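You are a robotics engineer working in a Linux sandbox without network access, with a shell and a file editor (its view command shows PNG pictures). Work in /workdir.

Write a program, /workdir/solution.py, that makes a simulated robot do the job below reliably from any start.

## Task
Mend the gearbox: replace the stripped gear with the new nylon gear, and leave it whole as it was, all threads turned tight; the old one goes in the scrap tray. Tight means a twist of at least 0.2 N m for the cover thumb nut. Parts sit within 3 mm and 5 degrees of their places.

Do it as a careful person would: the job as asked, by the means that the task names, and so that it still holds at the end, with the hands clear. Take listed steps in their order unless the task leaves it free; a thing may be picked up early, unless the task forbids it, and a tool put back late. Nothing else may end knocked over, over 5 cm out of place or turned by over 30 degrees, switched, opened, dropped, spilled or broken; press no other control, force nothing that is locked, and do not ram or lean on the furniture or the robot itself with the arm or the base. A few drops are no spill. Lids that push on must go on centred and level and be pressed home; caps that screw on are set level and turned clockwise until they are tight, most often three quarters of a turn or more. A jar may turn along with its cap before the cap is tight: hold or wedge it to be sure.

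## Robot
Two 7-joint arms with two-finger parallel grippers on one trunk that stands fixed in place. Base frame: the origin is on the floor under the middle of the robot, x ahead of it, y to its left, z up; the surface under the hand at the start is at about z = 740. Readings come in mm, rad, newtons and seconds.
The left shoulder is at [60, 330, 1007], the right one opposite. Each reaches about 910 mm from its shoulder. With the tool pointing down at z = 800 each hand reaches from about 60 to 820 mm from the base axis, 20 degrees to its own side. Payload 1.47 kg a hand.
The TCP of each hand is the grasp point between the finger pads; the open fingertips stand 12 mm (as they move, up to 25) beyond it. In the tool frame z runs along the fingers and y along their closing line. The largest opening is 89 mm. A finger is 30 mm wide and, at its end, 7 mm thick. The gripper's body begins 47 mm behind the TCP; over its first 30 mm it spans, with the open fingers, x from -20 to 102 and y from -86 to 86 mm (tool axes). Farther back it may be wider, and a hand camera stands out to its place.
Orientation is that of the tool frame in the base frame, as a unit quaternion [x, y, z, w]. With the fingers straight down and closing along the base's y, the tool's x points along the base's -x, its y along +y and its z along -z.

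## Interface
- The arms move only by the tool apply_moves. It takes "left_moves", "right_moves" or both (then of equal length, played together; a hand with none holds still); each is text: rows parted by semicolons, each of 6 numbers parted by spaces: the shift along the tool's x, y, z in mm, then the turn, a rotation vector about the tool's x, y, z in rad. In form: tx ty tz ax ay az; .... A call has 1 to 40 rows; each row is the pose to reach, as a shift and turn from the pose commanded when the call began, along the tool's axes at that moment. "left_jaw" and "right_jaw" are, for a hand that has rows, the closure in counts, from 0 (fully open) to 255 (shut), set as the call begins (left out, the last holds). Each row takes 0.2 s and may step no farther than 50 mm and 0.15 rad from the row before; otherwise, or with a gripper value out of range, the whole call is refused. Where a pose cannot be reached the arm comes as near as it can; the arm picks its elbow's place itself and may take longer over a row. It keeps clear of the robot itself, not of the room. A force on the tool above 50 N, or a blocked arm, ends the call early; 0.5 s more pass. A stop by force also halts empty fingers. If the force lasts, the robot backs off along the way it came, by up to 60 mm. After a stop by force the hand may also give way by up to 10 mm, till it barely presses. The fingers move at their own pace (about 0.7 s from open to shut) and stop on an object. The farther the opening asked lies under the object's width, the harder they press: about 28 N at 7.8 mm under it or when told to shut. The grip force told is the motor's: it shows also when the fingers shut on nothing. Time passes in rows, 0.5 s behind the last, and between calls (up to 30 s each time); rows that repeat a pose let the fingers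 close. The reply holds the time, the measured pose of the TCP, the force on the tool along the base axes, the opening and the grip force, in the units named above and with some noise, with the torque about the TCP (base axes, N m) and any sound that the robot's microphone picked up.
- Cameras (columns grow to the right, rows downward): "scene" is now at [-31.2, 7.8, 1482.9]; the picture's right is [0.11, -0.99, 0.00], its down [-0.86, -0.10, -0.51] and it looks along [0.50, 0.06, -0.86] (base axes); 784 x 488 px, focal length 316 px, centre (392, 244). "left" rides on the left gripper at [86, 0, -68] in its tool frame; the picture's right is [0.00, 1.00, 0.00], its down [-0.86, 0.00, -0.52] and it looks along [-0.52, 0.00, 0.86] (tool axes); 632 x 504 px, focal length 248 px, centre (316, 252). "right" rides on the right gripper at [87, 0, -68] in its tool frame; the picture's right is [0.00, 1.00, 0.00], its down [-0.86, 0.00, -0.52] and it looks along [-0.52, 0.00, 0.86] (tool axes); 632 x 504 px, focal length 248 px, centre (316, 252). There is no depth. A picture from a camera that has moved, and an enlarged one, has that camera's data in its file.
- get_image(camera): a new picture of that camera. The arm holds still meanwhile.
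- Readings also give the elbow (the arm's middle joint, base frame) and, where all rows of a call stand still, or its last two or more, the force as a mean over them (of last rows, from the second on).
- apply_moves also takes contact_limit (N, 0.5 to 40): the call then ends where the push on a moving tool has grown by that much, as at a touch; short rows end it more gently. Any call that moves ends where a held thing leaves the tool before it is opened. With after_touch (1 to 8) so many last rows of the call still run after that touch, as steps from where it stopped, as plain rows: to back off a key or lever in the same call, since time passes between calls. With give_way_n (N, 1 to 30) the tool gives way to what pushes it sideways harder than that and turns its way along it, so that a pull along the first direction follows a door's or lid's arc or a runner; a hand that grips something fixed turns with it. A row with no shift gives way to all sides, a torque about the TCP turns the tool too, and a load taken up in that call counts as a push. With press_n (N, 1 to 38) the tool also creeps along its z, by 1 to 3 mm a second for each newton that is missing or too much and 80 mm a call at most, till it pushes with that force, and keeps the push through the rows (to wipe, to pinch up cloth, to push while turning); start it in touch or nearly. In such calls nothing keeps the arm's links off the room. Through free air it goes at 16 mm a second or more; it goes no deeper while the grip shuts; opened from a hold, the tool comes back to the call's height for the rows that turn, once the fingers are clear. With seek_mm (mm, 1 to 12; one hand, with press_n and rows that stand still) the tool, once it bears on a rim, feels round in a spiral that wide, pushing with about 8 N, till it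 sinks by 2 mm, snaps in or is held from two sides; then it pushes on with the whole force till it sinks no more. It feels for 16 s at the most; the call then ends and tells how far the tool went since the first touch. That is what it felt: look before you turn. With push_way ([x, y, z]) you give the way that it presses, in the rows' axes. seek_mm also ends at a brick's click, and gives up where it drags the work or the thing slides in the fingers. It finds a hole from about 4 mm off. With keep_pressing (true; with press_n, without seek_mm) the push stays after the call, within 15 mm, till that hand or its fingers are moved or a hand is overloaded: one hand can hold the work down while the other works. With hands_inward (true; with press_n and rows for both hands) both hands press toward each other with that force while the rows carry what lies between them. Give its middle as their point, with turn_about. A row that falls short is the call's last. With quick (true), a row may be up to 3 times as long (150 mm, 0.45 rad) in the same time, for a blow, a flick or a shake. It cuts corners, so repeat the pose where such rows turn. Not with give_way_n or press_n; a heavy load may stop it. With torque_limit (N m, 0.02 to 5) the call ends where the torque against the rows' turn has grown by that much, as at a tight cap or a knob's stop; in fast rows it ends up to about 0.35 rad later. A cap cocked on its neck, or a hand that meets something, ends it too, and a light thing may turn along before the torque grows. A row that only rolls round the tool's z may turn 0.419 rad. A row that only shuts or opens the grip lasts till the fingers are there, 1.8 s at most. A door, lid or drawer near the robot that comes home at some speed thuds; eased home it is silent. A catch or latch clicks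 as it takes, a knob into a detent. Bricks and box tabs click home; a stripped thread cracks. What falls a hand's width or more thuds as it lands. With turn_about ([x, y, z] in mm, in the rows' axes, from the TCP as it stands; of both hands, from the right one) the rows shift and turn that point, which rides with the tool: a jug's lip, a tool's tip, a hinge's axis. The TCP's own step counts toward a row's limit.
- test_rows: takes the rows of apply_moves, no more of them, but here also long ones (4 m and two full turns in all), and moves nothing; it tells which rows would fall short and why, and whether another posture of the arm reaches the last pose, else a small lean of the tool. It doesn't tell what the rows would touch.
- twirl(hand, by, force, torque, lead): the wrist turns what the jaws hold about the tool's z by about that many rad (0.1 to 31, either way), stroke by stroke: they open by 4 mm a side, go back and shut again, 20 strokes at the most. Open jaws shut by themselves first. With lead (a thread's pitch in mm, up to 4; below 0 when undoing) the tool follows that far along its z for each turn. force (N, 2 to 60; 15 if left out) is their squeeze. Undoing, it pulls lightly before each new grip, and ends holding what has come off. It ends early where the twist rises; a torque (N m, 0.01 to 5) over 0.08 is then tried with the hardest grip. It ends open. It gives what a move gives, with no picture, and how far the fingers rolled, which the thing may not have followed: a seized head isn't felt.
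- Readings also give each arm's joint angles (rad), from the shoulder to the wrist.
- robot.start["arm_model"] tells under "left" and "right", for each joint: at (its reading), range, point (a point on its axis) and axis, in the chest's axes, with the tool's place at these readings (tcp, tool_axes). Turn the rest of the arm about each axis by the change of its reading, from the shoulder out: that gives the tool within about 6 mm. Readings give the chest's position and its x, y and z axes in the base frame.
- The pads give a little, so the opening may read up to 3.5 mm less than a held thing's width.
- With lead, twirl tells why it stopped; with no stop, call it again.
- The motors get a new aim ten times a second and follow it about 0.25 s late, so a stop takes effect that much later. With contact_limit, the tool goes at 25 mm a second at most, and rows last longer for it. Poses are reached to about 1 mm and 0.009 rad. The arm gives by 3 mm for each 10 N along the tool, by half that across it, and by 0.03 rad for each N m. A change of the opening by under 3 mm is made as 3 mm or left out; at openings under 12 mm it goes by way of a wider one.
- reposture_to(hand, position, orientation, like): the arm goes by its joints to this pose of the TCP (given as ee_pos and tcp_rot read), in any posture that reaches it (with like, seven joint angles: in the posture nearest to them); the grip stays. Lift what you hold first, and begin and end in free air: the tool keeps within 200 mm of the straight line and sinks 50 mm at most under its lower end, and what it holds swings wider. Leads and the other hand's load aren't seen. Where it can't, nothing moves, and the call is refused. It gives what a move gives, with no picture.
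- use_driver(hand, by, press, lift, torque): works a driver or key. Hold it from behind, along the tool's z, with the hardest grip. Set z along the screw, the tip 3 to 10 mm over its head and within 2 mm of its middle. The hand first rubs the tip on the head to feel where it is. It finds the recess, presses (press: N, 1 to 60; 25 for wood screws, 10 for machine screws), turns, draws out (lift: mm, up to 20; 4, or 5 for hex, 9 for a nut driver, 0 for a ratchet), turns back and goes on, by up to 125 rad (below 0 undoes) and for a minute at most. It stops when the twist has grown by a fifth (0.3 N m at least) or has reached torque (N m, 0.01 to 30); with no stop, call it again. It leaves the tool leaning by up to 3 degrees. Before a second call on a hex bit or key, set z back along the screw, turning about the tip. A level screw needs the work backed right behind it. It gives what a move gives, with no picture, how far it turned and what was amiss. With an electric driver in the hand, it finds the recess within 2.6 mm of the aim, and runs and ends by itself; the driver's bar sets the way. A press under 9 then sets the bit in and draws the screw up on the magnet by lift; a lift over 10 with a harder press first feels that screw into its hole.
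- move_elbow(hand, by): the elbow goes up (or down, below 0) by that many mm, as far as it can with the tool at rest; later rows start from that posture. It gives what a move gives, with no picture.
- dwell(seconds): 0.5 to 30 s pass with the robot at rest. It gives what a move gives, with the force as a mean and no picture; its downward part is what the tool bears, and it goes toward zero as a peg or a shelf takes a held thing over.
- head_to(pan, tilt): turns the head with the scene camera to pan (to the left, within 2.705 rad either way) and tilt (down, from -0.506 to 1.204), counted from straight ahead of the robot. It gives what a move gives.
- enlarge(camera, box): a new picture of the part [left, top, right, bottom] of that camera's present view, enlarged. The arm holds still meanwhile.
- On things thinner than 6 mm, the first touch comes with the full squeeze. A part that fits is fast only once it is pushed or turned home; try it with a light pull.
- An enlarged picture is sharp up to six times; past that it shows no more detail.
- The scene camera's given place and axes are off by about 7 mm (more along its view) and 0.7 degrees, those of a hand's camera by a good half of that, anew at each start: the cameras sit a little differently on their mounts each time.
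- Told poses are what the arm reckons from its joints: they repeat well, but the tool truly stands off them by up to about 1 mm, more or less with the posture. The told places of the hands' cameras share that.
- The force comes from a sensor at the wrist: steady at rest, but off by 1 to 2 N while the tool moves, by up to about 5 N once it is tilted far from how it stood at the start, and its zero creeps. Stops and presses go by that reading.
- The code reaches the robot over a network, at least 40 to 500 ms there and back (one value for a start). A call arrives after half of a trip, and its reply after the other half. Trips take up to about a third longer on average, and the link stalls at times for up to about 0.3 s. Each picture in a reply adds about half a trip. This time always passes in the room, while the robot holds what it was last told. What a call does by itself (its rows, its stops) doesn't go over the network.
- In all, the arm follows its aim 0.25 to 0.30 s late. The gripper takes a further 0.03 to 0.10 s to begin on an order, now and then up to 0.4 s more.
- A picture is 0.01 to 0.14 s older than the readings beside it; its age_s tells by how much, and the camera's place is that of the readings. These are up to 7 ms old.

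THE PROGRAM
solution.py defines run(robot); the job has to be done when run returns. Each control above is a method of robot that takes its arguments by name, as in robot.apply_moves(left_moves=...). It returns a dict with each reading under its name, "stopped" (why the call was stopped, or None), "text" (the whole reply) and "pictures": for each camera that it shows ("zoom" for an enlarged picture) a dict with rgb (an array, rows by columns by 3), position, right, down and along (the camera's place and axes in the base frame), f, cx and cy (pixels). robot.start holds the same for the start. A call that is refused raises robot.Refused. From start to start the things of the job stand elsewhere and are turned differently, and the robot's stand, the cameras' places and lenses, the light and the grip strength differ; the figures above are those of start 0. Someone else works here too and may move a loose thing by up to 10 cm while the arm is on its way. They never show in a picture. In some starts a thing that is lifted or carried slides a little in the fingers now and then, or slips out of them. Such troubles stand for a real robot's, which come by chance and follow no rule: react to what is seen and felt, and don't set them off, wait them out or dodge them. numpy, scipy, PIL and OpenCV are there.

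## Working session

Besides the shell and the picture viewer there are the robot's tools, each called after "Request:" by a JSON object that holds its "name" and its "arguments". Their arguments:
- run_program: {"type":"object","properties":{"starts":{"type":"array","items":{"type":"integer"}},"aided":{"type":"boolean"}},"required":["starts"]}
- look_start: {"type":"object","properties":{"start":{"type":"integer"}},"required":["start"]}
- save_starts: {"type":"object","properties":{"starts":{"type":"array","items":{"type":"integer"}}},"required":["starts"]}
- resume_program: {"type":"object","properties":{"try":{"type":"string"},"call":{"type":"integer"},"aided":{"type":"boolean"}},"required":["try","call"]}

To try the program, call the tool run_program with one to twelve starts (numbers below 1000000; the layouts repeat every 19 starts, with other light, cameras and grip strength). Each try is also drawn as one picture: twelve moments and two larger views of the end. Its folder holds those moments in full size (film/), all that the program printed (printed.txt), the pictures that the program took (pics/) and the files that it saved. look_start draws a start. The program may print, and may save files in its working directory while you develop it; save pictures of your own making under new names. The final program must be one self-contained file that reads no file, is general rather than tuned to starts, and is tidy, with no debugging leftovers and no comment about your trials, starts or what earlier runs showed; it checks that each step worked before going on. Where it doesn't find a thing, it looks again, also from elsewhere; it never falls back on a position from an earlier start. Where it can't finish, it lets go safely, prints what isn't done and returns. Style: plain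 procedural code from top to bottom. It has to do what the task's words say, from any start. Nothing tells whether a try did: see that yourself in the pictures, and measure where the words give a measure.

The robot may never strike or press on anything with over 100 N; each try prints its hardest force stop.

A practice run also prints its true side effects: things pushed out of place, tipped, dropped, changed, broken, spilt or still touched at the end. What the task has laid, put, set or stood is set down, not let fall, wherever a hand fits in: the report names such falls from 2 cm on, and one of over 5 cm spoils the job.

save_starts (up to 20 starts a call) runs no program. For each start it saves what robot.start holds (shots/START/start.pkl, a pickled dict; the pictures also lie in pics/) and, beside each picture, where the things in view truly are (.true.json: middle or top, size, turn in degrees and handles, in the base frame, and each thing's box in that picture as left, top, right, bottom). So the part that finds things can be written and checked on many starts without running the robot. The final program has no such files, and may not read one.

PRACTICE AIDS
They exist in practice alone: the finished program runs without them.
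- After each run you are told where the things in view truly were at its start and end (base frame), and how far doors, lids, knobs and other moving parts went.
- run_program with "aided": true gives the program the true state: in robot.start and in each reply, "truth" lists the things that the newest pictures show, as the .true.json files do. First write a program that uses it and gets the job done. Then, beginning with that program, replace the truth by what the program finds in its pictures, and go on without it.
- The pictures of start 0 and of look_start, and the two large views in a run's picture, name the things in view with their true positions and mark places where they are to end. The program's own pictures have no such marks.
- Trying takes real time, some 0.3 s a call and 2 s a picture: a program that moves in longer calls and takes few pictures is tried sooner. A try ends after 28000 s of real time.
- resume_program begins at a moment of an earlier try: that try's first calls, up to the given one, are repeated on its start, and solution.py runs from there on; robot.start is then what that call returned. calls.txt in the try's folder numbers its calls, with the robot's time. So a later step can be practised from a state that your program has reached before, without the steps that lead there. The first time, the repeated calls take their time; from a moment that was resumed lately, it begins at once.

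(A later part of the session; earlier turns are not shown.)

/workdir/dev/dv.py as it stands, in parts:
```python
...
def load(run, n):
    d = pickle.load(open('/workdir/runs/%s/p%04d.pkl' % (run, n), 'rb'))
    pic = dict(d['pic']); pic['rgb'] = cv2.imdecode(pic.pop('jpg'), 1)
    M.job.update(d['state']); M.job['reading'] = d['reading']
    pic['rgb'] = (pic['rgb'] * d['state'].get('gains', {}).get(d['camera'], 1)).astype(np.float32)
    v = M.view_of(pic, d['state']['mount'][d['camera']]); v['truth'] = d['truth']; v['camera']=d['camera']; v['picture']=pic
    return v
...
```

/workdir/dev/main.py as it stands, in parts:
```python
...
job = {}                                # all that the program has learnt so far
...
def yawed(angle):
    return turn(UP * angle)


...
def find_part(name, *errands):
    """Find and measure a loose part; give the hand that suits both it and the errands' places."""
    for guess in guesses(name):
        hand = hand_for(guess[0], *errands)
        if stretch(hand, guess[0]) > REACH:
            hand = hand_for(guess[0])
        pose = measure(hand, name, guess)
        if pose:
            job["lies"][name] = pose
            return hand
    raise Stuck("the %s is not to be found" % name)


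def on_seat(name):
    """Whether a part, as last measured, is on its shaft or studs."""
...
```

```bash
cd /workdir; sed -n 1010,1500p dev/main.py
```

```text
def finger_places(name, pose, axes):
    """Where a tool with these axes can close on a part, clear of it and of the ground: (cost, position, width)."""
    ground = placed(pose, part_points(name))[:, 2].min()
    for kind, (height, width, face) in enumerate(PARTS[name]["grips"]):
        if kind and name == "cover" and abs(axes[:, 1] @ pose[1][:, 0]) < 0.97:
            continue
        tip = TIP - max(width - 40, 0) / 4
        for offset, depth in itertools.product((0, -8, 8, -12, 12), (DEPTH, DEPTH / 2)):
            position = placed(pose, (0, 0, height)) - axes @ (offset, 0, tip - depth)
            fingers = placed((position, axes), hand_points(width)[0] - UP * (TIP - tip))
            if fingers[:, 2].min() > ground + 1 and ((fingers - pose[0]) @ pose[1][:, 2]).min() > face + 1:
                yield 4 * kind + abs(offset) / 2 + DEPTH - depth, position, width


def grip_choices(hand, name, pose):
    """Grips on a loose part: first those that right it most, with room for the hand and the wrist at ease."""
    axis = pose[1][:, 2]
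    easy = easy_heading(hand, pose[0])
    if np.hypot(*axis[:2]) > 0.1:
        yaws = np.arctan2(axis[1], axis[0]) + np.array([0, np.pi])
    elif name == "cover":
        yaws = heading(pose[1]) + np.arange(8) * np.pi / 4
    else:
        yaws = easy + np.arange(32) * np.pi / 16
    choices = []
    for yaw in yaws:
        slant = np.arctan2(axis @ yawed(yaw)[:, 0], axis[2])
        swing = wrapped(SIDE[hand] * (yaw - easy) + 0.3 - np.pi) + np.pi - 0.3
        askew = name == "cover" and abs(np.sin(yaw - heading(pose[1]))) > 0.1
        awkward = 3 * askew + abs(swing) * (3.0 if swing > 5.2 else 0.5)
        for lean in {np.clip(slant, min(LEANS), max(LEANS)), *(LEANS if tilt(pose[1]) > 0.1 else ())}:
            upright = wrapped(lean - slant)
            short = max(min(LEANS) - upright, upright - max(LEANS), 0.3) * (name != "stripped gear")
            effort = 25 * short + 3 * abs(lean) + 2 * (lean != slant) + awkward
            axes = tool_axes(yaw, lean)
            for cost, position, width in finger_places(name, pose, axes):
                room = room_around(placed((position, axes), np.vstack(hand_points(width + GAP))), name)
                grip = {"hand": hand, "pose": pose, "tool": (position, axes), "width": width}
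                choices.append((effort + cost + max(5 - room, 0) + 3 * max(-room, 0), grip))
    return [grip for _, grip in sorted(choices, key=lambda choice: choice[0])]


def loose_grip(hand, name):
    """The best grip on a loose part that is in reach and unlike those already tried in vain."""
    for grip in grip_choices(hand, name, job["lies"][name]):
        position, axes = grip["tool"]
        if all(np.linalg.norm(turn_vector(axes.T @ other)) > 0.18 for other in job["tried"]):
            job["tried"].append(axes)
            look_from(hand, position, heading(axes), z=clear_height(hand), jaw=jaw_for(grip["width"] + GAP))
            if tilt(DOWN @ axes) < 0.1 or in_reach(hand, position, axes):
                return grip
    job["tried"].clear()
    raise Setback("the fingers cannot get at the %s" % name)


def seated_grip(hand, name, z):
    """The grip on a part that is on its shaft or studs with its underside at this height."""
    foot, axes = seat_of(name)
    return {"hand": hand, "pose": (at_height(foot, z), axes), "width": PARTS[name]["grips"][0][1],
            "tool": tool_for(standard_hold(name), at_height(foot, z), heading(axes))}


def plan_grip(name, *errands):
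    """Look where a part is and choose a grip on it, with a hand that also reaches the errands' places."""
    if name in job["lies"] or name == "new gear":
        hand = find_part(name, *errands)
        if not on_seat(name):
            return loose_grip(hand, name)
    hand = hand_for(seat_of(name)[0], *errands)
    locate_case(hand)
    return seated_grip(hand, name, job["lies"].get(name, seat_of(name))[0][2])


# ---------------------------------------------------------------- taking and setting down

def grasp(name, grip):
    """Feel the way down to a grip and close the fingers."""
    hand, (position, axes) = grip["hand"], grip["tool"]
    back = max((CLEAR_Z + TIP - position[2]) / -axes[2, 2], 15)
    travel(hand, position - back * axes[:, 2], axes, jaw_for(grip["width"] + GAP))
    if move(hand, position, axes, 4.0, feel=5) and np.linalg.norm(tool_pose(hand)[0] - position) > 2.5:
        raise Setback("the fingers met something beside the %s" % name)
    set_jaw(hand, SHUT)
    if abs(opening(hand) - grip["width"]) > 3.5:
        raise Setback("the fingers did not close on the %s" % name)
    job["hold"] = hold_of(name, grip["pose"], (tool_pose(hand)[0], axes))


def held_pose(hand):
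    tool = tool_pose(hand)
    return placed(tool, job["hold"][0]), tool[1] @ job["hold"][1]


def withdraw(hand):
    """Draw the open fingers back along their length, and up."""
    position, axes = job["aim"][hand]
    if tilt(DOWN @ axes) > 0.2:
        move(hand, position - 60 * axes[:, 2], axes, 8.0)
    rise(hand)


def release(hand):
    name, job["held"] = job["held"], None
    set_jaw(hand, jaw_for(opening(hand) + GAP))
    if name:
        job["lies"][name] = held_pose(hand)
    withdraw(hand)


def comes_free(hand):
    """Lift what the fingers hold gently; let go of it if it is fast."""
    position, axes = job["aim"][hand]
    top = min(position[2] + 32, clear_height(hand))
    if top > position[2] + 1 and move(hand, at_height(position, top), axes, 3.0, feel=7):
        release(hand)
        return False
    rise(hand, step=12.0)
    return True


def twirl(hand, by, **options):
    reply = job["robot"].twirl(hand=hand, by=by, lead=np.sign(by) * PITCH, force=25, **options)
    return take_reading(hand, reply)


def unscrew(hand, name):
    for _ in range(5):
        reply = twirl(hand, -31)
        if reply[hand + "_grasp_force"] > 5 and abs(opening(hand) - NUT["grips"][0][1]) < 3:
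            return
    raise Setback("the %s does not come off" % name)


def pick_up(name, grip):
    hand = grip["hand"]
    grasp(name, grip)
    if name in NUTS and on_seat(name):
        unscrew(hand, name)
    job["lies"][name] = held_pose(hand)
    job["held"], job["held width"] = name, opening(hand)
    if not comes_free(hand):
        raise Setback("the %s is caught" % name)
    job["tried"].clear()


def see_hold(hand):
    """Measure how the held part sits between the fingers, where it may have slid or swung."""
    name = job["held"]
    shape = PARTS[name]
    foot, part_axes = held_pose(hand)
    view = close_view(hand, foot + UP * shape["height"] / 2, shape["radius"] + 14)
    position, axes = tool_pose(hand)
    roll = 0.1 * (name == "cover")
    trials = [(0, 0, 0, (2, 2, 1, 0, 0, roll))]
    trials += [(x, z, swing, (3, 2, 2, 0, 0.05, roll))
               for swing in (0, -0.12, 0.12) for z in (0, 4) for x in (0, -4, 4)]
    best = (None, 0.4)
    for x, z, swing, spread in trials:
        start = (foot + axes @ (x, 0, z), turn(axes[:, 1] * swing) @ part_axes)
        pose, share = fit(shape, [view], start, spread, axes)
        if share > best[1]:
            best = (pose, share)
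        if best[1] > 0.65:
            break
    if not best[0]:
        raise Setback("the %s does not sit well in the fingers" % name)
    job["hold"] = ((best[0][0] - position) @ axes, axes.T @ best[0][1])


def foot_height(hand):
    return held_pose(hand)[0][2]


def set_down(hand, foot, yaw):
    """Lower the held part till it bears, then let go."""
    travel(hand, *tool_for(job["hold"], at_height(foot, min(foot[2] + LOOSE_Z - BOARD_Z, CLEAR_Z)), yaw))
    for feel in (3, 3, 10):             # the firm push levels a part that has swung in the fingers
        move(hand, *tool_for(job["hold"], at_height(foot, TABLE_Z - 4), yaw), 2.5, feel=feel)
        if foot_height(hand) < foot[2] + 4:
            break
    release(hand)


def free_spots(hand, name, hold):
    """Places on the board with room for a part and the hand, as (cost, foot, heading), the handiest first."""
    start = job["lies"].get(name, seat_of(name))[0]
    ground = np.vstack([outline(footprint(name), 0, spacing=15.0)[:, :3], ground_under(name, 0, 16)])
    gripper = np.vstack(hand_points(PARTS[name]["grips"][-1 if leans(hold) else 0][1] + GAP))
    swings = np.arange(7 if leans(hold) else 3 if name == "cover" else 1) * np.pi / 4
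    spots = []
    for x, y, swing in itertools.product(range(-90, 61, 15), range(-270, 271, 15), swings):
        foot = placed(job["board"], (x, y, 0))
        yaw = easy_heading(hand, foot) + SIDE[hand] * swing
        points = placed((foot, yawed(yaw)), ground)
        reach = stretch(hand, foot)
        if reach < REACH - 20 and outside(BOARD_OUTLINE, job["board"], points).max() < -12:
            room = room_around(np.vstack([points, placed(tool_for(hold, foot, yaw), gripper)]), name)
            if room > 4:
                spots.append((apart(foot, start) - 5 * min(room, 28) + 3 * max(reach - 610, 0) + 30 * swing, foot, yaw))
    return sorted(spots, key=lambda spot: spot[0])


def is_bare(view, points):
    """Whether these points all show the board's own colour."""
    colours = sample(cv2.GaussianBlur(view["rgb"], (0, 0), 2) + 5, project(view, points)[None])[0]
    brightness = colours.mean(1)
    hue = colours / brightness[:, None]
    odd = (np.abs(hue - np.median(hue, axis=0)).max(1) > 0.1) | (brightness < 0.5 * np.median(brightness))
    return odd.mean() < 0.02


def bare_spot(hand, name, hold):
    """Look for a place on the board where a part can be set down: its foot and heading there, or None."""
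    radius = PARTS[name]["radius"]
    seen = []
    for _, foot, yaw in free_spots(hand, name, hold):
        if len(seen) < 12 and all(apart(foot, place) + 60 * abs(yaw - angle) > 45 for place, angle in seen):
            seen.append((foot, yaw))
            position, axes = tool_for(hold, foot, yaw)
            look_from(hand, foot, heading(axes), beyond=20 + min(radius, 35), z=clear_height(hand))
            if leans(hold) and not in_reach(hand, position, axes):
                continue
            if is_bare(close_view(hand, foot, radius + 25), placed((foot, yawed(yaw)), ground_under(name, 8, 2))):
                return foot, yaw
    return None


def move_aside(name, grip):
    """Take a part by this grip and set it down on a bare place of the board, as upright as can be."""
    spot = bare_spot(grip["hand"], name, hold_of(name, grip["pose"], grip["tool"]))
    if not spot:
        raise Setback("there is no room on the board for the %s" % name)
    pick_up(name, grip)
    set_down(grip["hand"], *spot)


def take(name, *errands):
    """Pick a part up, first laying it down for a fresh grip as often as it takes to hold it straight."""
    for _ in range(6):
        grip = plan_grip(name, *errands)
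        if fit_to_go_on(name, grip) and stretch(grip["hand"], *errands) < REACH + 40:
            pick_up(name, grip)
            return grip["hand"]
        move_aside(name, grip)
    raise Setback("the %s cannot be gripped straight" % name)


def recover():
    """After a setback: lay down what is held, and get the open hand clear."""
    hand, name = job["hand"], job["held"]
    if name:
        if comes_free(hand):
            foot, axes = job["lies"][name]
            set_down(hand, *(bare_spot(hand, name, job["hold"]) or (foot, heading(axes))))
    elif job["aim"][hand][0][2] < clear_height(hand) - 2:
        if job["reading"][hand + "_grasp_force"] > 5:
            set_jaw(hand, jaw_for(opening(hand) + GAP))
        withdraw(hand)


def persist(step, *arguments):
    """Do a step, again and again after setbacks."""
    for attempt in range(TRIES):
        try:
            if attempt:
                recover()
            return step(*arguments)
        except (Setback, job["robot"].Refused) as trouble:
            print("Trying again:", trouble)
    raise Stuck("it went wrong %d times" % TRIES)


# ---------------------------------------------------------------- the steps of the job

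def take_off(name):
    """Take a nut or the cover off the gearbox and lay it on the board."""
    if name in job["lies"]:
        find_part(name)
        if placed(job["lies"][name], part_points(name))[:, 2].max() < BOARD_Z + PARTS[name]["height"] + 4:
            return
    spots = [spot for hand in SIDE for spot in free_spots(hand, name, standard_hold(name))]
    move_aside(name, plan_grip(name, *[foot for _, foot, _ in sorted(spots, key=lambda spot: spot[0])[:1]]))


def scrap_old_gear():
    name = "stripped gear"
    hand = take(name, job["tray"][0])
    for z in (LOOK_Z + 15, 980):
        look_from(hand, job["tray"][0], easy_heading(hand, job["tray"][0]), beyond=25, z=z)
        tray = tray_in(wide_view(hand))
        if tray:
            break
    else:
        recover()
        find_tray()
        raise Setback("the scrap tray has been moved")
    job["tray"] = tray
    set_down(hand, tray[0] + UP * 4, easy_heading(hand, tray[0]))
    look_from(hand, tray[0], easy_heading(hand, tray[0]), beyond=25, z=LOOK_Z + 15)
    view = wide_view(hand)
    found = part_blobs(view, PARTS[name], tray[0] + UP * 16)
    tray = tray_in(view)
    if not (found and tray and outside(TRAY_OUTLINE, tray, found[0]["place"])[0] < -15):
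        raise Setback("the stripped gear is not in the tray")


def fetch(name):
    """Measure the case and pick a part up with one and the same hand, so that its errors cancel."""
    hand = hand_for(job["lies"].get(name, job["case"])[0], seat_of(name)[0])
    locate_case(hand)
    if take(name, seat_of(name)[0]) != hand:
        locate_case(job["hand"])
    return job["hand"]


def put_on(hand, name, above_seat=0.0):
    """Lower the held part over its shaft or studs till it bears that far above its seat."""
    foot, axes = seat_of(name)
    foot = foot + UP * above_seat
    yaw = heading(axes) if name == "cover" else easy_heading(hand, foot)
    travel(hand, *tool_for(job["hold"], at_height(foot, CLEAR_Z), yaw))
    see_hold(hand)
    move(hand, *tool_for(job["hold"], at_height(foot, STUD_Z + 4), yaw), 4.0)
    if not move(hand, *tool_for(job["hold"], foot - UP * 4, yaw), 1.5, feel=4):
        raise Setback("the %s met nothing at its seat" % name)
    # A part that seems this near has only slid in the fingers, and feeling round would drag the case.
    near = 3.5 if name in NUTS else 8.0
    seeks = 2
    for _ in range(8):
        before = foot_height(hand)
        press(hand, 7)
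        if foot_height(hand) < foot[2] + 1.5:
            break
        if foot_height(hand) > before - 2:
            if foot_height(hand) < foot[2] + near or not seeks:
                break
            press(hand, 8, seek_mm=4)
            seeks -= 1
    if abs(foot_height(hand) - foot[2]) > near:
        raise Setback("the %s does not go home" % name)


def check_seated(hand, name, above_seat=0.0):
    """Look whether a part sits level in its place on the case."""
    view = locate_case(hand)
    foot, axes = seat_of(name)
    foot = foot + UP * above_seat
    pose, share = fit(PARTS[name], [view], (foot, axes), (0.5, 0.5, 3, 0, 0, 0.03 * (name == "cover")))
    if share < 0.5 or np.linalg.norm(pose[0] - foot) > 3:
        raise Setback("the %s is not in its place" % name)


def fit_part(name):
    """Put the new gear or the cover in its place."""
    hand = fetch(name)
    put_on(hand, name)
    release(hand)
    check_seated(hand, name)
    del job["lies"][name]


def twist_reached(reply):
    """The twist at which a twirl stopped, in N m; 0 if it did not stop at one."""
    why = reply["stopped"] or ""
    told = re.search(r"([0-9.]+) N m", why)
    return TIGHTEN if "rose to the torque" in why else float(told.group(1)) if told else 0.0


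def open_round_nut(hand, place, yaw):
    move(hand, place, tool_axes(yaw), 2.0, jaw_for(NUT["grips"][0][1] + GAP), feel=5)


def twirl_down(hand, by, place):
    """Twirl a nut down, then bring the fingers back to their place: slipping works them off the nut."""
    reply = twirl(hand, by, torque=TIGHTEN)
    open_round_nut(hand, place, heading(job["aim"][hand][1]))
    return reply


def twist_borne(hand, place):
    """Try whether a nut withstands the twist of a tight one, or else of a snug one; give that twist, or 0."""
    rows = np.outer(np.arange(1, 41), (0, 0, 0, 0, 0, 0.04))
    for limit in (TIGHT, TIGHT, SNUG):
        open_round_nut(hand, place, easy_heading(hand, place) + 2 * SIDE[hand])
        set_jaw(hand, SHUT)
        reply = take_reading(hand, send_rows(hand, rows, torque_limit=limit))
        set_jaw(hand, jaw_for(opening(hand) + GAP))
        if "torque grew" in (reply["stopped"] or ""):
            return limit
    return 0.0


def tighten(hand, place):
    """Turn a nut down and tight, gripping it at this place; give the twist that it was felt to bear."""
    for _ in range(4):
        reply = twirl_down(hand, 31, place)
        if reply["stopped"]:
            break
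    twist = twist_reached(reply)
    # Fingers that slip still take the nut a little farther with each stroke: a weak grip gets more strokes.
    for _ in range(1 + round((TIGHTEN - np.clip(twist, TIGHT, TIGHTEN)) / 0.02)):
        twist = max(twist, twist_reached(twirl_down(hand, 4, place)))
    return twist if twist >= TIGHT else twist_borne(hand, place)        # a twirl can miss the twist's rise


def screw_on(name):
    hand = fetch(name)
    put_on(hand, name, THREAD_RISE)
    release(hand)
    check_seated(hand, name, THREAD_RISE)
    seat_z = seat_of(name)[0][2]
    grasp(name, seated_grip(hand, name, seat_z + THREAD_RISE - 2))
    press(hand, 5)
    twist = tighten(hand, seated_grip(hand, name, seat_z - 1.5)["tool"][0])
    if twist < SNUG:
        raise Setback("the %s does not get tight" % name)
    check_seated(hand, name)
    del job["lies"][name]
    job["twist"][name] = twist


def begin(robot):
    start = robot.start
    job.clear()
    job.update(robot=robot, aim={}, doubt={}, lens={}, lies={}, twist={}, tried=[], held=None, hand="right",
               mount={camera: np.zeros(6) for camera in ("scene", *SIDE)},
               gains={camera: np.ones(3) for camera in ("scene", *SIDE)})
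    for hand in SIDE:
        take_reading(hand, start)
        position, axes = tool_pose(hand)
        picture = start["pictures"][hand]
        job["lens"][hand] = dict(picture, position=(picture["position"] - position) @ axes,
                                 **{key: picture[key] @ axes for key in ("right", "down", "along")})


def survey():
    find_gearbox()
    view = find_tray()
    for pose in candidates("new gear", view)[:1]:
        job["lies"]["new gear"] = pose


def run(robot):
    begin(robot)
    steps = [("find the gearbox", survey),
             *[("take the %s off" % name, take_off, name) for name in (*NUTS, "cover")],
             ("put the stripped gear in the scrap tray", scrap_old_gear),
             ("put the new gear in", fit_part, "new gear"),
             ("put the cover on", fit_part, "cover"),
             *[("screw the %s tight" % name, screw_on, name) for name in NUTS]]
    try:
        while steps:
            persist(*steps[0][1:])
            steps.pop(0)
        slack = [name for name in NUTS if job["twist"][name] < TIGHT]
        if slack:
            print("The gearbox is whole, but not felt to be tight: the fingers slip on the", " and ".join(slack))
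        else:
            print("The gearbox is mended.")
    except Stuck as trouble:
        print("Stopped, as %s. Not done: %s." % (trouble, "; ".join(step[0] for step in steps)))
    try:
        recover()
        for hand in SIDE:
            park(hand)
    except (Setback, Stuck, robot.Refused) as trouble:
        print("The hands could not be cleared:", trouble)
```

```bash
cd /workdir; python3 - <<'E'
p='dev/main.py'
s=open(p).read()
old='''        if pose:
            job["lies"][name] = pose
            return hand
'''
new='''        if pose:
            # The cover looks the same from either end: it is taken to lie the way round that it last did.
            if name == "cover" and pose[1][:, 1] @ job["lies"].get(name, pose)[1][:, 1] < 0:
                pose = (pose[0], pose[1] @ yawed(np.pi))
            job["lies"][name] = pose
            return hand
'''
assert s.count(old)==1
open(p,'w').write(s.replace(old,new))
E
cp dev/main.py dev/main_v9.py; cp dev/main.py solution.py; python3 -m py_compile solution.py && echo ok; awk 'length>120' solution.py | wc -l
```

```text
ok
0
```

Request:
{"name": "run_program", "arguments": {"starts": [321]}}

```text
start 321: the program ran to its end; ended at 1220 s after 318 calls; force stops 0; side effects: none; picture: runs/040_start321/film.png
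truly, at the start (base frame, mm): new nylon gear middle [454.0, -219.0, 763.0], turned 123.0 degrees; gear cover middle [415.0, -60.0, 806.0], turned -90.0 degrees; cover thumb nut middle [415.0, -2.0, 807.0], turned -90.0 degrees; cover thumb nut middle [415.0, -118.0, 807.0], turned -90.0 degrees; mend scrap top [455.0, 160.0, 753.0], turned -90.0 degrees; scrap tray middle [455.0, 160.0, 763.0], turned -90.0 degrees; gearbox leaflet middle [681.0, -80.0, 873.0], turned -87.0 degrees; motor gear case middle [441.0, -60.0, 781.0], turned -90.0 degrees; repair kit board middle [415.0, -60.0, 744.0], turned -90.0 degrees
truly, at the end (base frame, mm): gear cover middle [414.0, -59.0, 806.0], turned -90.0 degrees; cover thumb nut middle [414.0, -1.0, 807.0], turned 64.0 degrees; cover thumb nut middle [414.0, -117.0, 807.0], turned 66.0 degrees; stripped gear middle [454.0, 160.0, 767.0], turned -90.0 degrees; mend scrap top [455.0, 160.0, 753.0], turned -90.0 degrees; scrap tray middle [455.0, 160.0, 763.0], turned -90.0 degrees; motor gear case middle [440.0, -59.0, 781.0], turned -90.0 degrees; repair kit board middle [415.0, -60.0, 744.0], turned -90.0 degrees
The gearbox is mended.
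```

View /workdir/runs/040_start321/film.png

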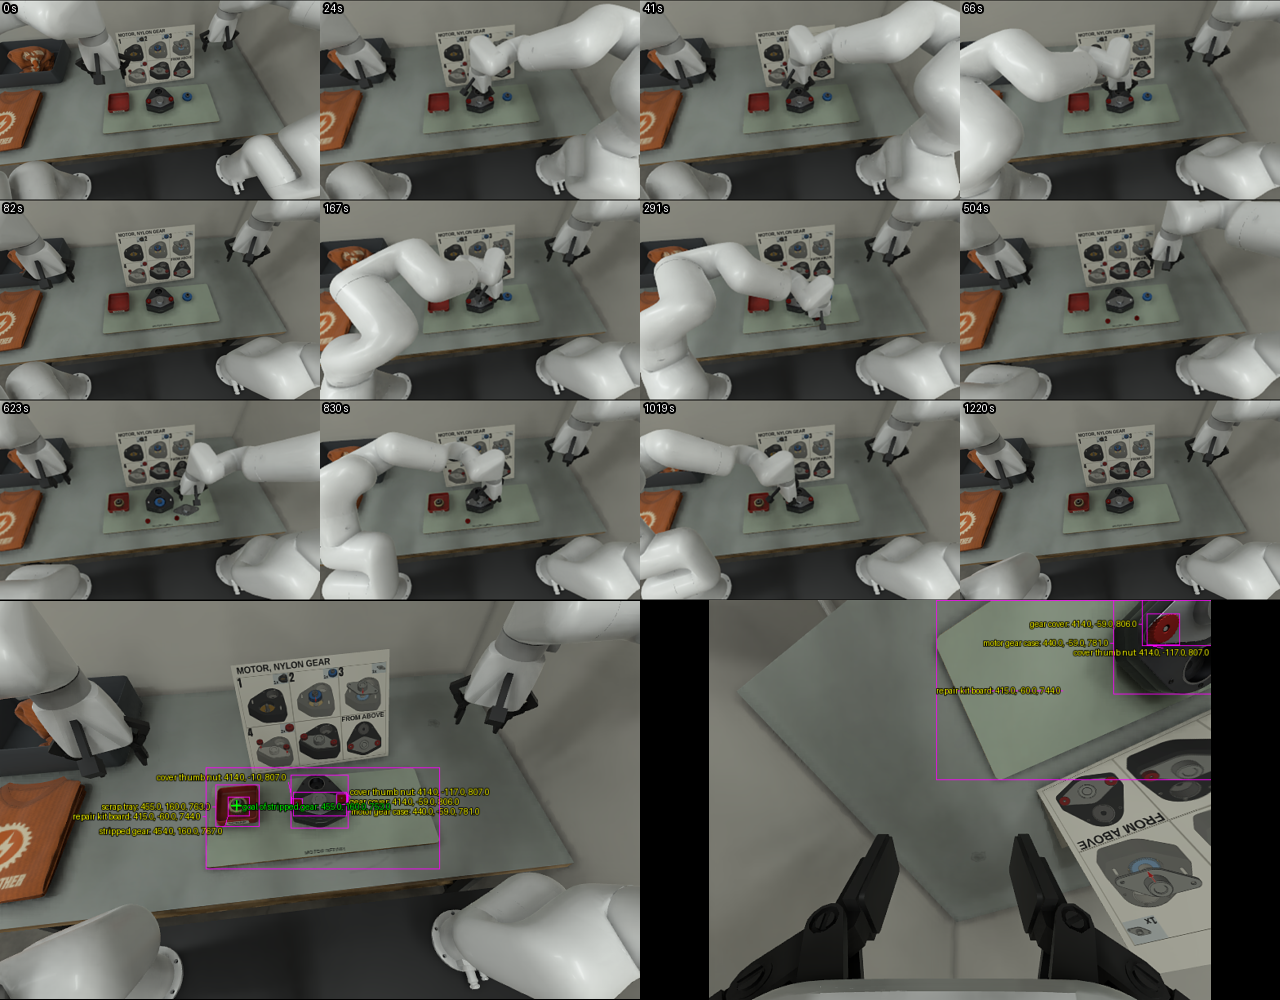

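Request:
{"name": "run_program", "arguments": {"starts": [400,401,402,403,404,405,406,407,408,409,410,411]}}

```text
start 400: the program ran to its end; ended at 1212 s after 310 calls; force stops 0; side effects: none; picture: runs/041_start400/film.png
truly, at the start (base frame, mm): new nylon gear middle [466.0, -251.0, 763.0], turned -109.0 degrees; gear cover middle [465.0, -60.0, 806.0], turned -90.0 degrees; cover thumb nut middle [465.0, -2.0, 807.0], turned -90.0 degrees; cover thumb nut middle [465.0, -118.0, 807.0], turned -90.0 degrees; mend scrap top [505.0, 160.0, 753.0], turned -90.0 degrees; motor gear case middle [491.0, -60.0, 781.0], turned -90.0 degrees; repair kit board middle [465.0, -60.0, 744.0], turned -90.0 degrees; scrap tray middle [505.0, 160.0, 763.0], turned -90.0 degrees; gearbox leaflet middle [772.0, -167.0, 873.0], turned -91.0 degrees
truly, at the end (base frame, mm): gear cover middle [466.0, -60.0, 806.0], turned -90.0 degrees; cover thumb nut middle [465.0, -2.0, 807.0], turned 64.0 degrees; cover thumb nut middle [464.0, -118.0, 807.0], turned 60.0 degrees; stripped gear middle [505.0, 159.0, 767.0], turned -90.0 degrees; mend scrap top [505.0, 160.0, 753.0], turned -90.0 degrees; scrap tray middle [505.0, 160.0, 763.0], turned -90.0 degrees; motor gear case middle [491.0, -60.0, 781.0], turned -90.0 degrees; repair kit board middle [465.0, -60.0, 744.0], turned -90.0 degrees
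The gearbox is mended.

start 401: the program ran to its end; ended at 1393 s after 405 calls; force stops 0; side effects: none; picture: runs/041_start401/film.png
truly, at the start (base frame, mm): new nylon gear middle [483.0, -126.0, 763.0], turned -68.0 degrees; gear cover middle [465.0, 90.0, 806.0], turned -90.0 degrees; cover thumb nut middle [465.0, 148.0, 807.0], turned -90.0 degrees; cover thumb nut middle [465.0, 32.0, 807.0], turned -90.0 degrees; mend scrap top [505.0, 310.0, 753.0], turned -90.0 degrees; scrap tray middle [505.0, 310.0, 763.0], turned -90.0 degrees; motor gear case middle [491.0, 90.0, 781.0], turned -90.0 degrees; repair kit board middle [465.0, 90.0, 744.0], turned -90.0 degrees
truly, at the end (base frame, mm): gear cover middle [465.0, 90.0, 806.0], turned -90.0 degrees; cover thumb nut middle [465.0, 148.0, 807.0], turned 67.0 degrees; cover thumb nut middle [464.0, 32.0, 807.0], turned -119.0 degrees; stripped gear middle [504.0, 309.0, 767.0], turned -75.0 degrees; mend scrap top [505.0, 310.0, 753.0], turned -90.0 degrees; scrap tray middle [505.0, 310.0, 763.0], turned -90.0 degrees; motor gear case middle [490.0, 90.0, 781.0], turned -90.0 degrees; repair kit board middle [465.0, 90.0, 744.0], turned -90.0 degrees
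Trying again: the new gear slipped out of the fingers
The gearbox is mended.

start 402: the program ran to its end; ended at 1247 s after 322 calls; force stops 0; side effects: none; picture: runs/041_start402/film.png
truly, at the start (base frame, mm): new nylon gear middle [349.0, -223.0, 763.0], turned 136.0 degrees; gear cover middle [465.0, -10.0, 806.0], turned -90.0 degrees; cover thumb nut middle [465.0, 48.0, 807.0], turned -90.0 degrees; cover thumb nut middle [465.0, -68.0, 807.0], turned -90.0 degrees; mend scrap top [505.0, 210.0, 753.0], turned -90.0 degrees; scrap tray middle [505.0, 210.0, 763.0], turned -90.0 degrees; motor gear case middle [491.0, -10.0, 781.0], turned -90.0 degrees; repair kit board middle [465.0, -10.0, 744.0], turned -90.0 degrees; gearbox leaflet middle [758.0, 21.0, 873.0], turned -76.0 degrees
truly, at the end (base frame, mm): gear cover middle [464.0, -9.0, 806.0], turned -91.0 degrees; cover thumb nut middle [464.0, 48.0, 807.0], turned 62.0 degrees; cover thumb nut middle [463.0, -68.0, 807.0], turned -119.0 degrees; stripped gear middle [503.0, 209.0, 767.0], turned -88.0 degrees; mend scrap top [505.0, 210.0, 753.0], turned -90.0 degrees; scrap tray middle [505.0, 210.0, 763.0], turned -90.0 degrees; motor gear case middle [490.0, -10.0, 781.0], turned -90.0 degrees; repair kit board middle [465.0, -10.0, 744.0], turned -90.0 degrees
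The gearbox is mended.

start 403: the program ran to its end; ended at 1591 s after 391 calls; force stops 0; side effects: none; picture: runs/041_start403/film.png
truly, at the start (base frame, mm): new nylon gear middle [567.0, -59.0, 763.0], turned 132.0 degrees; gear cover middle [515.0, 90.0, 806.0], turned -90.0 degrees; cover thumb nut middle [515.0, 148.0, 807.0], turned -90.0 degrees; cover thumb nut middle [515.0, 32.0, 807.0], turned -90.0 degrees; mend scrap top [555.0, 310.0, 753.0], turned -90.0 degrees; scrap tray middle [555.0, 310.0, 763.0], turned -90.0 degrees; motor gear case middle [541.0, 90.0, 781.0], turned -90.0 degrees; repair kit board middle [515.0, 90.0, 744.0], turned -90.0 degrees; gearbox leaflet middle [845.0, 91.0, 873.0], turned -82.0 degrees
truly, at the end (base frame, mm): gear cover middle [515.0, 91.0, 806.0], turned -91.0 degrees; cover thumb nut middle [515.0, 149.0, 807.0], turned 55.0 degrees; cover thumb nut middle [513.0, 33.0, 807.0], turned -118.0 degrees; stripped gear middle [554.0, 310.0, 767.0], turned -76.0 degrees; mend scrap top [555.0, 310.0, 753.0], turned -90.0 degrees; scrap tray middle [555.0, 310.0, 763.0], turned -90.0 degrees; motor gear case middle [540.0, 90.0, 781.0], turned -91.0 degrees
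The gearbox is mended.

start 404: the program ran to its end; ended at 1205 s after 338 calls; force stops 0; side effects: none; picture: runs/041_start404/film.png
truly, at the start (base frame, mm): new nylon gear middle [498.0, -213.0, 763.0], turned -144.0 degrees; gear cover middle [565.0, -60.0, 806.0], turned -90.0 degrees; cover thumb nut middle [565.0, -2.0, 807.0], turned -90.0 degrees; cover thumb nut middle [565.0, -118.0, 807.0], turned -90.0 degrees; mend scrap top [605.0, 160.0, 753.0], turned -90.0 degrees; scrap tray middle [605.0, 160.0, 763.0], turned -90.0 degrees; motor gear case middle [591.0, -60.0, 781.0], turned -90.0 degrees; repair kit board middle [565.0, -60.0, 744.0], turned -90.0 degrees
truly, at the end (base frame, mm): gear cover middle [565.0, -60.0, 806.0], turned -90.0 degrees; cover thumb nut middle [565.0, -2.0, 807.0], turned -117.0 degrees; cover thumb nut middle [564.0, -118.0, 807.0], turned -120.0 degrees; stripped gear middle [604.0, 161.0, 767.0], turned -90.0 degrees; mend scrap top [605.0, 160.0, 753.0], turned -90.0 degrees; scrap tray middle [605.0, 160.0, 763.0], turned -90.0 degrees
Trying again: the fingers met something beside the cover
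The gearbox is mended.

start 405: the program ran to its end; ended at 1277 s after 308 calls; force stops 0; side effects: none; picture: runs/041_start405/film.png
truly, at the start (base frame, mm): new nylon gear middle [401.0, -188.0, 763.0], turned 137.0 degrees; gear cover middle [415.0, -10.0, 806.0], turned -90.0 degrees; cover thumb nut middle [415.0, 48.0, 807.0], turned -90.0 degrees; cover thumb nut middle [415.0, -68.0, 807.0], turned -90.0 degrees; mend scrap top [455.0, 210.0, 753.0], turned -90.0 degrees; scrap tray middle [455.0, 210.0, 763.0], turned -90.0 degrees; motor gear case middle [441.0, -10.0, 781.0], turned -90.0 degrees; repair kit board middle [415.0, -10.0, 744.0], turned -90.0 degrees; gearbox leaflet middle [686.0, -7.0, 873.0], turned -92.0 degrees
truly, at the end (base frame, mm): gear cover middle [413.0, -10.0, 806.0], turned -92.0 degrees; cover thumb nut middle [414.0, 49.0, 807.0], turned 69.0 degrees; cover thumb nut middle [412.0, -67.0, 807.0], turned 64.0 degrees; stripped gear middle [455.0, 209.0, 767.0], turned -90.0 degrees; mend scrap top [455.0, 210.0, 753.0], turned -90.0 degrees; scrap tray middle [455.0, 210.0, 763.0], turned -90.0 degrees; motor gear case middle [439.0, -10.0, 781.0], turned -91.0 degrees; repair kit board middle [415.0, -10.0, 744.0], turned -90.0 degrees
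The gearbox is mended.

start 406: the program ran to its end; ended at 1278 s after 365 calls; force stops 0; side effects: none; picture: runs/041_start406/film.png
truly, at the start (base frame, mm): new nylon gear middle [432.0, -92.0, 763.0], turned -9.0 degrees; gear cover middle [515.0, 40.0, 806.0], turned -90.0 degrees; cover thumb nut middle [515.0, 98.0, 807.0], turned -90.0 degrees; cover thumb nut middle [515.0, -18.0, 807.0], turned -90.0 degrees; mend scrap top [555.0, 260.0, 753.0], turned -90.0 degrees; scrap tray middle [555.0, 260.0, 763.0], turned -90.0 degrees; motor gear case middle [541.0, 40.0, 781.0], turned -90.0 degrees; repair kit board middle [515.0, 40.0, 744.0], turned -90.0 degrees; gearbox leaflet middle [802.0, -56.0, 873.0], turned -104.0 degrees
truly, at the end (base frame, mm): gear cover middle [515.0, 41.0, 806.0], turned -91.0 degrees; cover thumb nut middle [515.0, 99.0, 807.0], turned 62.0 degrees; cover thumb nut middle [514.0, -17.0, 807.0], turned -122.0 degrees; stripped gear middle [553.0, 259.0, 767.0], turned -81.0 degrees; mend scrap top [555.0, 260.0, 753.0], turned -90.0 degrees; scrap tray middle [555.0, 260.0, 763.0], turned -90.0 degrees; motor gear case middle [540.0, 41.0, 781.0], turned -91.0 degrees
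Trying again: the fingers did not close on the right nut
The gearbox is mended.

start 407: the program ran to its end; ended at 1234 s after 310 calls; force stops 0; side effects: none; picture: runs/041_start407/film.png
truly, at the start (base frame, mm): new nylon gear middle [416.0, -26.0, 763.0], turned 103.0 degrees; gear cover middle [515.0, -60.0, 806.0], turned -90.0 degrees; cover thumb nut middle [515.0, -2.0, 807.0], turned -90.0 degrees; cover thumb nut middle [515.0, -118.0, 807.0], turned -90.0 degrees; mend scrap top [555.0, 160.0, 753.0], turned -90.0 degrees; motor gear case middle [541.0, -60.0, 781.0], turned -90.0 degrees; repair kit board middle [515.0, -60.0, 744.0], turned -90.0 degrees; scrap tray middle [555.0, 160.0, 763.0], turned -90.0 degrees; gearbox leaflet middle [784.0, -157.0, 873.0], turned -84.0 degrees
truly, at the end (base frame, mm): gear cover middle [515.0, -60.0, 806.0], turned -90.0 degrees; cover thumb nut middle [514.0, -2.0, 807.0], turned 66.0 degrees; cover thumb nut middle [514.0, -118.0, 807.0], turned -117.0 degrees; stripped gear middle [554.0, 160.0, 767.0], turned -90.0 degrees; mend scrap top [555.0, 160.0, 753.0], turned -90.0 degrees; scrap tray middle [555.0, 160.0, 763.0], turned -90.0 degrees; motor gear case middle [540.0, -60.0, 781.0], turned -90.0 degrees
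The gearbox is mended.

start 408: the program ran to its end; ended at 1252 s after 309 calls; force stops 0; side effects: none; picture: runs/041_start408/film.png
truly, at the start (base frame, mm): new nylon gear middle [383.0, -268.0, 763.0], turned 142.0 degrees; gear cover middle [465.0, -60.0, 806.0], turned -90.0 degrees; cover thumb nut middle [465.0, -2.0, 807.0], turned -90.0 degrees; cover thumb nut middle [465.0, -118.0, 807.0], turned -90.0 degrees; mend scrap top [505.0, 160.0, 753.0], turned -90.0 degrees; scrap tray middle [505.0, 160.0, 763.0], turned -90.0 degrees; motor gear case middle [491.0, -60.0, 781.0], turned -90.0 degrees; repair kit board middle [465.0, -60.0, 744.0], turned -90.0 degrees
truly, at the end (base frame, mm): gear cover middle [464.0, -60.0, 806.0], turned -90.0 degrees; cover thumb nut middle [464.0, -2.0, 807.0], turned 63.0 degrees; cover thumb nut middle [463.0, -118.0, 807.0], turned -118.0 degrees; stripped gear middle [504.0, 160.0, 767.0], turned -90.0 degrees; mend scrap top [505.0, 160.0, 753.0], turned -90.0 degrees; scrap tray middle [505.0, 160.0, 763.0], turned -90.0 degrees; motor gear case middle [489.0, -60.0, 781.0], turned -90.0 degrees; repair kit board middle [465.0, -60.0, 744.0], turned -90.0 degrees
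The gearbox is mended.

start 409: the program ran to its end; ended at 1354 s after 388 calls; force stops 0; side effects: none; picture: runs/041_start409/film.png
truly, at the start (base frame, mm): new nylon gear middle [411.0, -84.0, 763.0], turned -162.0 degrees; gear cover middle [515.0, 90.0, 806.0], turned -90.0 degrees; cover thumb nut middle [515.0, 148.0, 807.0], turned -90.0 degrees; cover thumb nut middle [515.0, 32.0, 807.0], turned -90.0 degrees; mend scrap top [555.0, 310.0, 753.0], turned -90.0 degrees; motor gear case middle [541.0, 90.0, 781.0], turned -90.0 degrees; scrap tray middle [555.0, 310.0, 763.0], turned -90.0 degrees; repair kit board middle [515.0, 90.0, 744.0], turned -90.0 degrees
truly, at the end (base frame, mm): gear cover middle [514.0, 89.0, 806.0], turned -90.0 degrees; cover thumb nut middle [513.0, 147.0, 807.0], turned 2.0 degrees; cover thumb nut middle [513.0, 31.0, 807.0], turned -118.0 degrees; stripped gear middle [554.0, 309.0, 767.0], turned -75.0 degrees; mend scrap top [555.0, 310.0, 753.0], turned -90.0 degrees; scrap tray middle [555.0, 310.0, 763.0], turned -90.0 degrees; motor gear case middle [539.0, 89.0, 781.0], turned -90.0 degrees
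Trying again: the fingers did not close on the left nut
The gearbox is mended.

start 410: the program ran to its end; ended at 1227 s after 312 calls; force stops 0; side effects: none; picture: runs/041_start410/film.png
truly, at the start (base frame, mm): new nylon gear middle [283.0, -210.0, 761.0], turned 102.0 degrees; gear cover middle [415.0, -60.0, 806.0], turned -90.0 degrees; cover thumb nut middle [415.0, -2.0, 807.0], turned -90.0 degrees; cover thumb nut middle [415.0, -118.0, 807.0], turned -90.0 degrees; mend scrap top [455.0, 160.0, 753.0], turned -90.0 degrees; scrap tray middle [455.0, 160.0, 763.0], turned -90.0 degrees; motor gear case middle [441.0, -60.0, 781.0], turned -90.0 degrees; repair kit board middle [415.0, -60.0, 744.0], turned -90.0 degrees; gearbox leaflet middle [688.0, -136.0, 873.0], turned -99.0 degrees
truly, at the end (base frame, mm): gear cover middle [415.0, -59.0, 806.0], turned -91.0 degrees; cover thumb nut middle [415.0, 0.0, 807.0], turned 64.0 degrees; cover thumb nut middle [413.0, -116.0, 807.0], turned 61.0 degrees; stripped gear middle [454.0, 160.0, 767.0], turned -90.0 degrees; mend scrap top [455.0, 160.0, 753.0], turned -90.0 degrees; scrap tray middle [455.0, 160.0, 763.0], turned -90.0 degrees; gearbox leaflet middle [688.0, -136.0, 873.0], turned -99.0 degrees; motor gear case middle [440.0, -59.0, 781.0], turned -91.0 degrees; repair kit board middle [415.0, -60.0, 744.0], turned -90.0 degrees
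The gearbox is mended.

start 411: the program ran to its end; ended at 1286 s after 336 calls; force stops 0; side effects: none; picture: runs/041_start411/film.png
truly, at the start (base frame, mm): new nylon gear middle [496.0, -182.0, 763.0], turned 99.0 degrees; gear cover middle [415.0, -60.0, 806.0], turned -90.0 degrees; cover thumb nut middle [415.0, -2.0, 807.0], turned -90.0 degrees; cover thumb nut middle [415.0, -118.0, 807.0], turned -90.0 degrees; mend scrap top [455.0, 160.0, 753.0], turned -90.0 degrees; scrap tray middle [455.0, 160.0, 763.0], turned -90.0 degrees; motor gear case middle [441.0, -60.0, 781.0], turned -90.0 degrees; repair kit board middle [415.0, -60.0, 744.0], turned -90.0 degrees; gearbox leaflet middle [768.0, 48.0, 873.0], turned -101.0 degrees
truly, at the end (base frame, mm): gear cover middle [415.0, -58.0, 806.0], turned -91.0 degrees; cover thumb nut middle [415.0, 0.0, 807.0], turned 69.0 degrees; cover thumb nut middle [414.0, -116.0, 807.0], turned 65.0 degrees; stripped gear middle [455.0, 160.0, 767.0], turned -90.0 degrees; mend scrap top [455.0, 160.0, 753.0], turned -90.0 degrees; scrap tray middle [455.0, 160.0, 763.0], turned -90.0 degrees; motor gear case middle [440.0, -58.0, 781.0], turned -90.0 degrees; repair kit board middle [415.0, -60.0, 744.0], turned -90.0 degrees
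Trying again: the cover slipped out of the fingers
The gearbox is mended.
```

```bash
cd /workdir; ls runs/041_start409 runs/041_start409/pics | head -30; cat runs/041_start409/pics/$(ls runs/041_start409/pics | grep zoom | grep json | head -1); echo; sed -n 1,5p runs/041_start409/calls.txt | cut -c1-300
```

```text
runs/041_start409:
calls.txt
film
film.png
pics
printed.txt
solution.py

runs/041_start409/pics:
000_left.json
000_left.png
000_right.json
000_right.png
000_scene.json
000_scene.png
010_zoom.json
010_zoom.png
015_zoom.json
015_zoom.png
021_zoom.json
021_zoom.png
025_zoom.json
025_zoom.png
030_zoom.json
030_zoom.png
035_zoom.json
035_zoom.png
036_left.json
036_left.png
049_zoom.json
{"position": [425.9, 88.3, 1107.8], "right": [-0.0015, 1.0, -0.0011], "down": [0.8556, 0.0018, 0.5177], "along": [0.5177, -0.0002, -0.8556], "f": 435.5, "cx": 315.1, "cy": 442.5, "age_s": 0.027}
1 0.9 s apply_moves
2 1.8 s apply_moves
3 2.7 s apply_moves
4 3.6 s apply_moves
5 4.5 s apply_moves
```

```bash
cd /workdir; ls dev | head -80; ls pics | tail -20
```

```text
afterdrop.py
base.py
cal0.py
dv.py
e1.py
e10.py
e2.py
e20.py
e21.py
e3.py
e30.py
e31.py
e32.py
e4.py
e5.py
e6.py
e7.py
e8.py
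e9.py
elb.py
elb2.py
geo.py
inject.py
jt.py
lg.py
main.py
main_v1.py
main_v2.py
main_v3.py
main_v4.py
main_v5.py
main_v6.py
main_v7.py
main_v8.py
main_v9.py
meas.py
meas2.py
mont.py
nostop.py
po.py
sm.py
t1.py
t10.py
t11.py
t12.py
t13.py
t14.py
t15.py
t2.py
t3.py
t4.py
t5.py
t6.py
t7.py
t8.py
t9.py
t_start.py
vm.py
wrap.py
cover321.png
m.png
m1.png
scenes0.png
scenes12.png
scenes18.png
scenes6.png
```

```bash
cd /workdir; cat > dev/seated.py <<'E'
import glob, json, sys, numpy as np, cv2
case={400:(465,-60),401:(465,90),402:(465,-10),403:(515,90),404:(565,-60),405:(415,-10),406:(515,40),407:(515,-60),408:(465,-60),409:(515,90),410:(415,-60),411:(415,-60)}
tiles=[]
for s,(x,y) in case.items():
    best=None
    for j in sorted(glob.glob(f'runs/041_start{s}/pics/*_zoom.json')):
        c=json.load(open(j)); im=cv2.imread(j[:-5]+'.png')
        if abs(c['along'][2])<0.7 or np.hypot(c['position'][0]-x,c['position'][1]-y)>25: continue
        R=np.array([c['right'],c['down'],c['along']]).T
        a=np.linspace(0,6.28,24); P=np.c_[x+18*np.cos(a),y+18*np.sin(a),np.full(24,793)]
        l=(P-c['position'])@R; px=(l[:,:2]/l[:,2:]*c['f']+[c['cx'],c['cy']]).astype(int)
        if px.min()<0 or px[:,0].max()>=im.shape[1] or px[:,1].max()>=im.shape[0]: continue
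        col=im[px[:,1],px[:,0]].astype(float)
        if ((col[:,0]-col[:,2])>0.3*col[:,0]).mean()>0.8: best=(j,im)
    t=cv2.resize(best[1],(320,260)) if best else np.zeros((260,320,3),np.uint8)
    cv2.putText(t,f"{s} {best[0].split('/')[-1][:3] if best else 'none'}",(5,20),0,0.6,(0,255,255),2)
    tiles.append(t)
cv2.imwrite('pics/seated400.png',np.vstack([np.hstack(tiles[i:i+4]) for i in (0,4,8)]))
E
python3 dev/seated.py; for s in 404 406 409; do echo == $s; cat runs/041_start$s/printed.txt; done; grep -n -v "apply_moves\|dwell\|enlarge" runs/041_start409/calls.txt | tail -30
```

```text
== 404
Trying again: the fingers met something beside the cover
The gearbox is mended.
== 406
Trying again: the fingers did not close on the right nut
The gearbox is mended.
== 409
Trying again: the fingers did not close on the left nut
The gearbox is mended.
85:85 283.9 s move_elbow
87:87 286.3 s move_elbow
89:89 288.6 s move_elbow
91:91 290.5 s move_elbow
96:96 300.8 s move_elbow
113:113 390.0 s twirl
114:114 465.0 s twirl
115:115 496.0 s twirl
138:138 539.0 s move_elbow
141:141 541.4 s move_elbow
143:143 544.3 s move_elbow
149:149 555.5 s move_elbow
151:151 558.0 s move_elbow
156:156 567.6 s move_elbow
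174:174 594.1 s get_image
181:181 604.8 s get_image
187:187 613.9 s move_elbow
288:288 821.5 s twirl
290:290 884.3 s twirl
292:292 923.5 s twirl
294:294 957.6 s twirl
296:296 979.2 s twirl
298:298 1010.2 s twirl
310:310 1025.7 s move_elbow
340:340 1069.7 s get_image
372:372 1177.4 s twirl
374:374 1241.5 s twirl
376:376 1290.8 s twirl
378:378 1320.8 s twirl
380:380 1342.6 s twirl
```

View /workdir/pics/seated400.png

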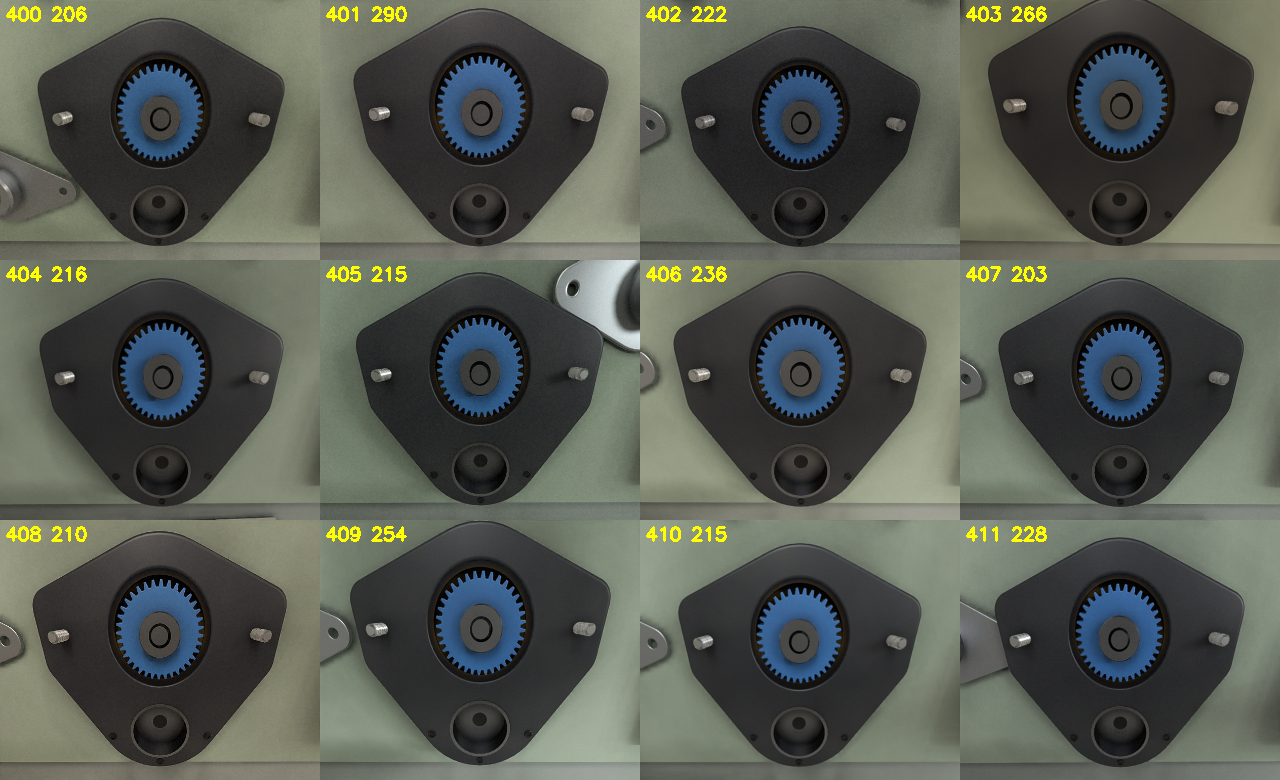

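```bash
cd /workdir; cat > dev/sheet.py <<'E'
import glob, json, sys, numpy as np, cv2
rows=[]
for s,lo,hi in [(404,216,275),(406,255,305),(409,300,362)]:
    js=[j for j in sorted(glob.glob(f'runs/041_start{s}/pics/*.json')) if lo<=int(j.split('/')[-1][:3])<=hi]
    tiles=[]
    for j in js[:12]:
        t=cv2.resize(cv2.imread(j[:-5]+'.png'),(213,170)); cv2.putText(t,f"{s} {j.split('/')[-1][:-5]}",(3,14),0,0.45,(0,255,255),1); tiles.append(t)
    tiles+= [np.zeros((170,213,3),np.uint8)]*(12-len(tiles))
    rows+=[np.hstack(tiles[:6]),np.hstack(tiles[6:])]
cv2.imwrite('pics/retries400.png',np.vstack(rows))
E
python3 dev/sheet.py
```

```text
(no output)
```

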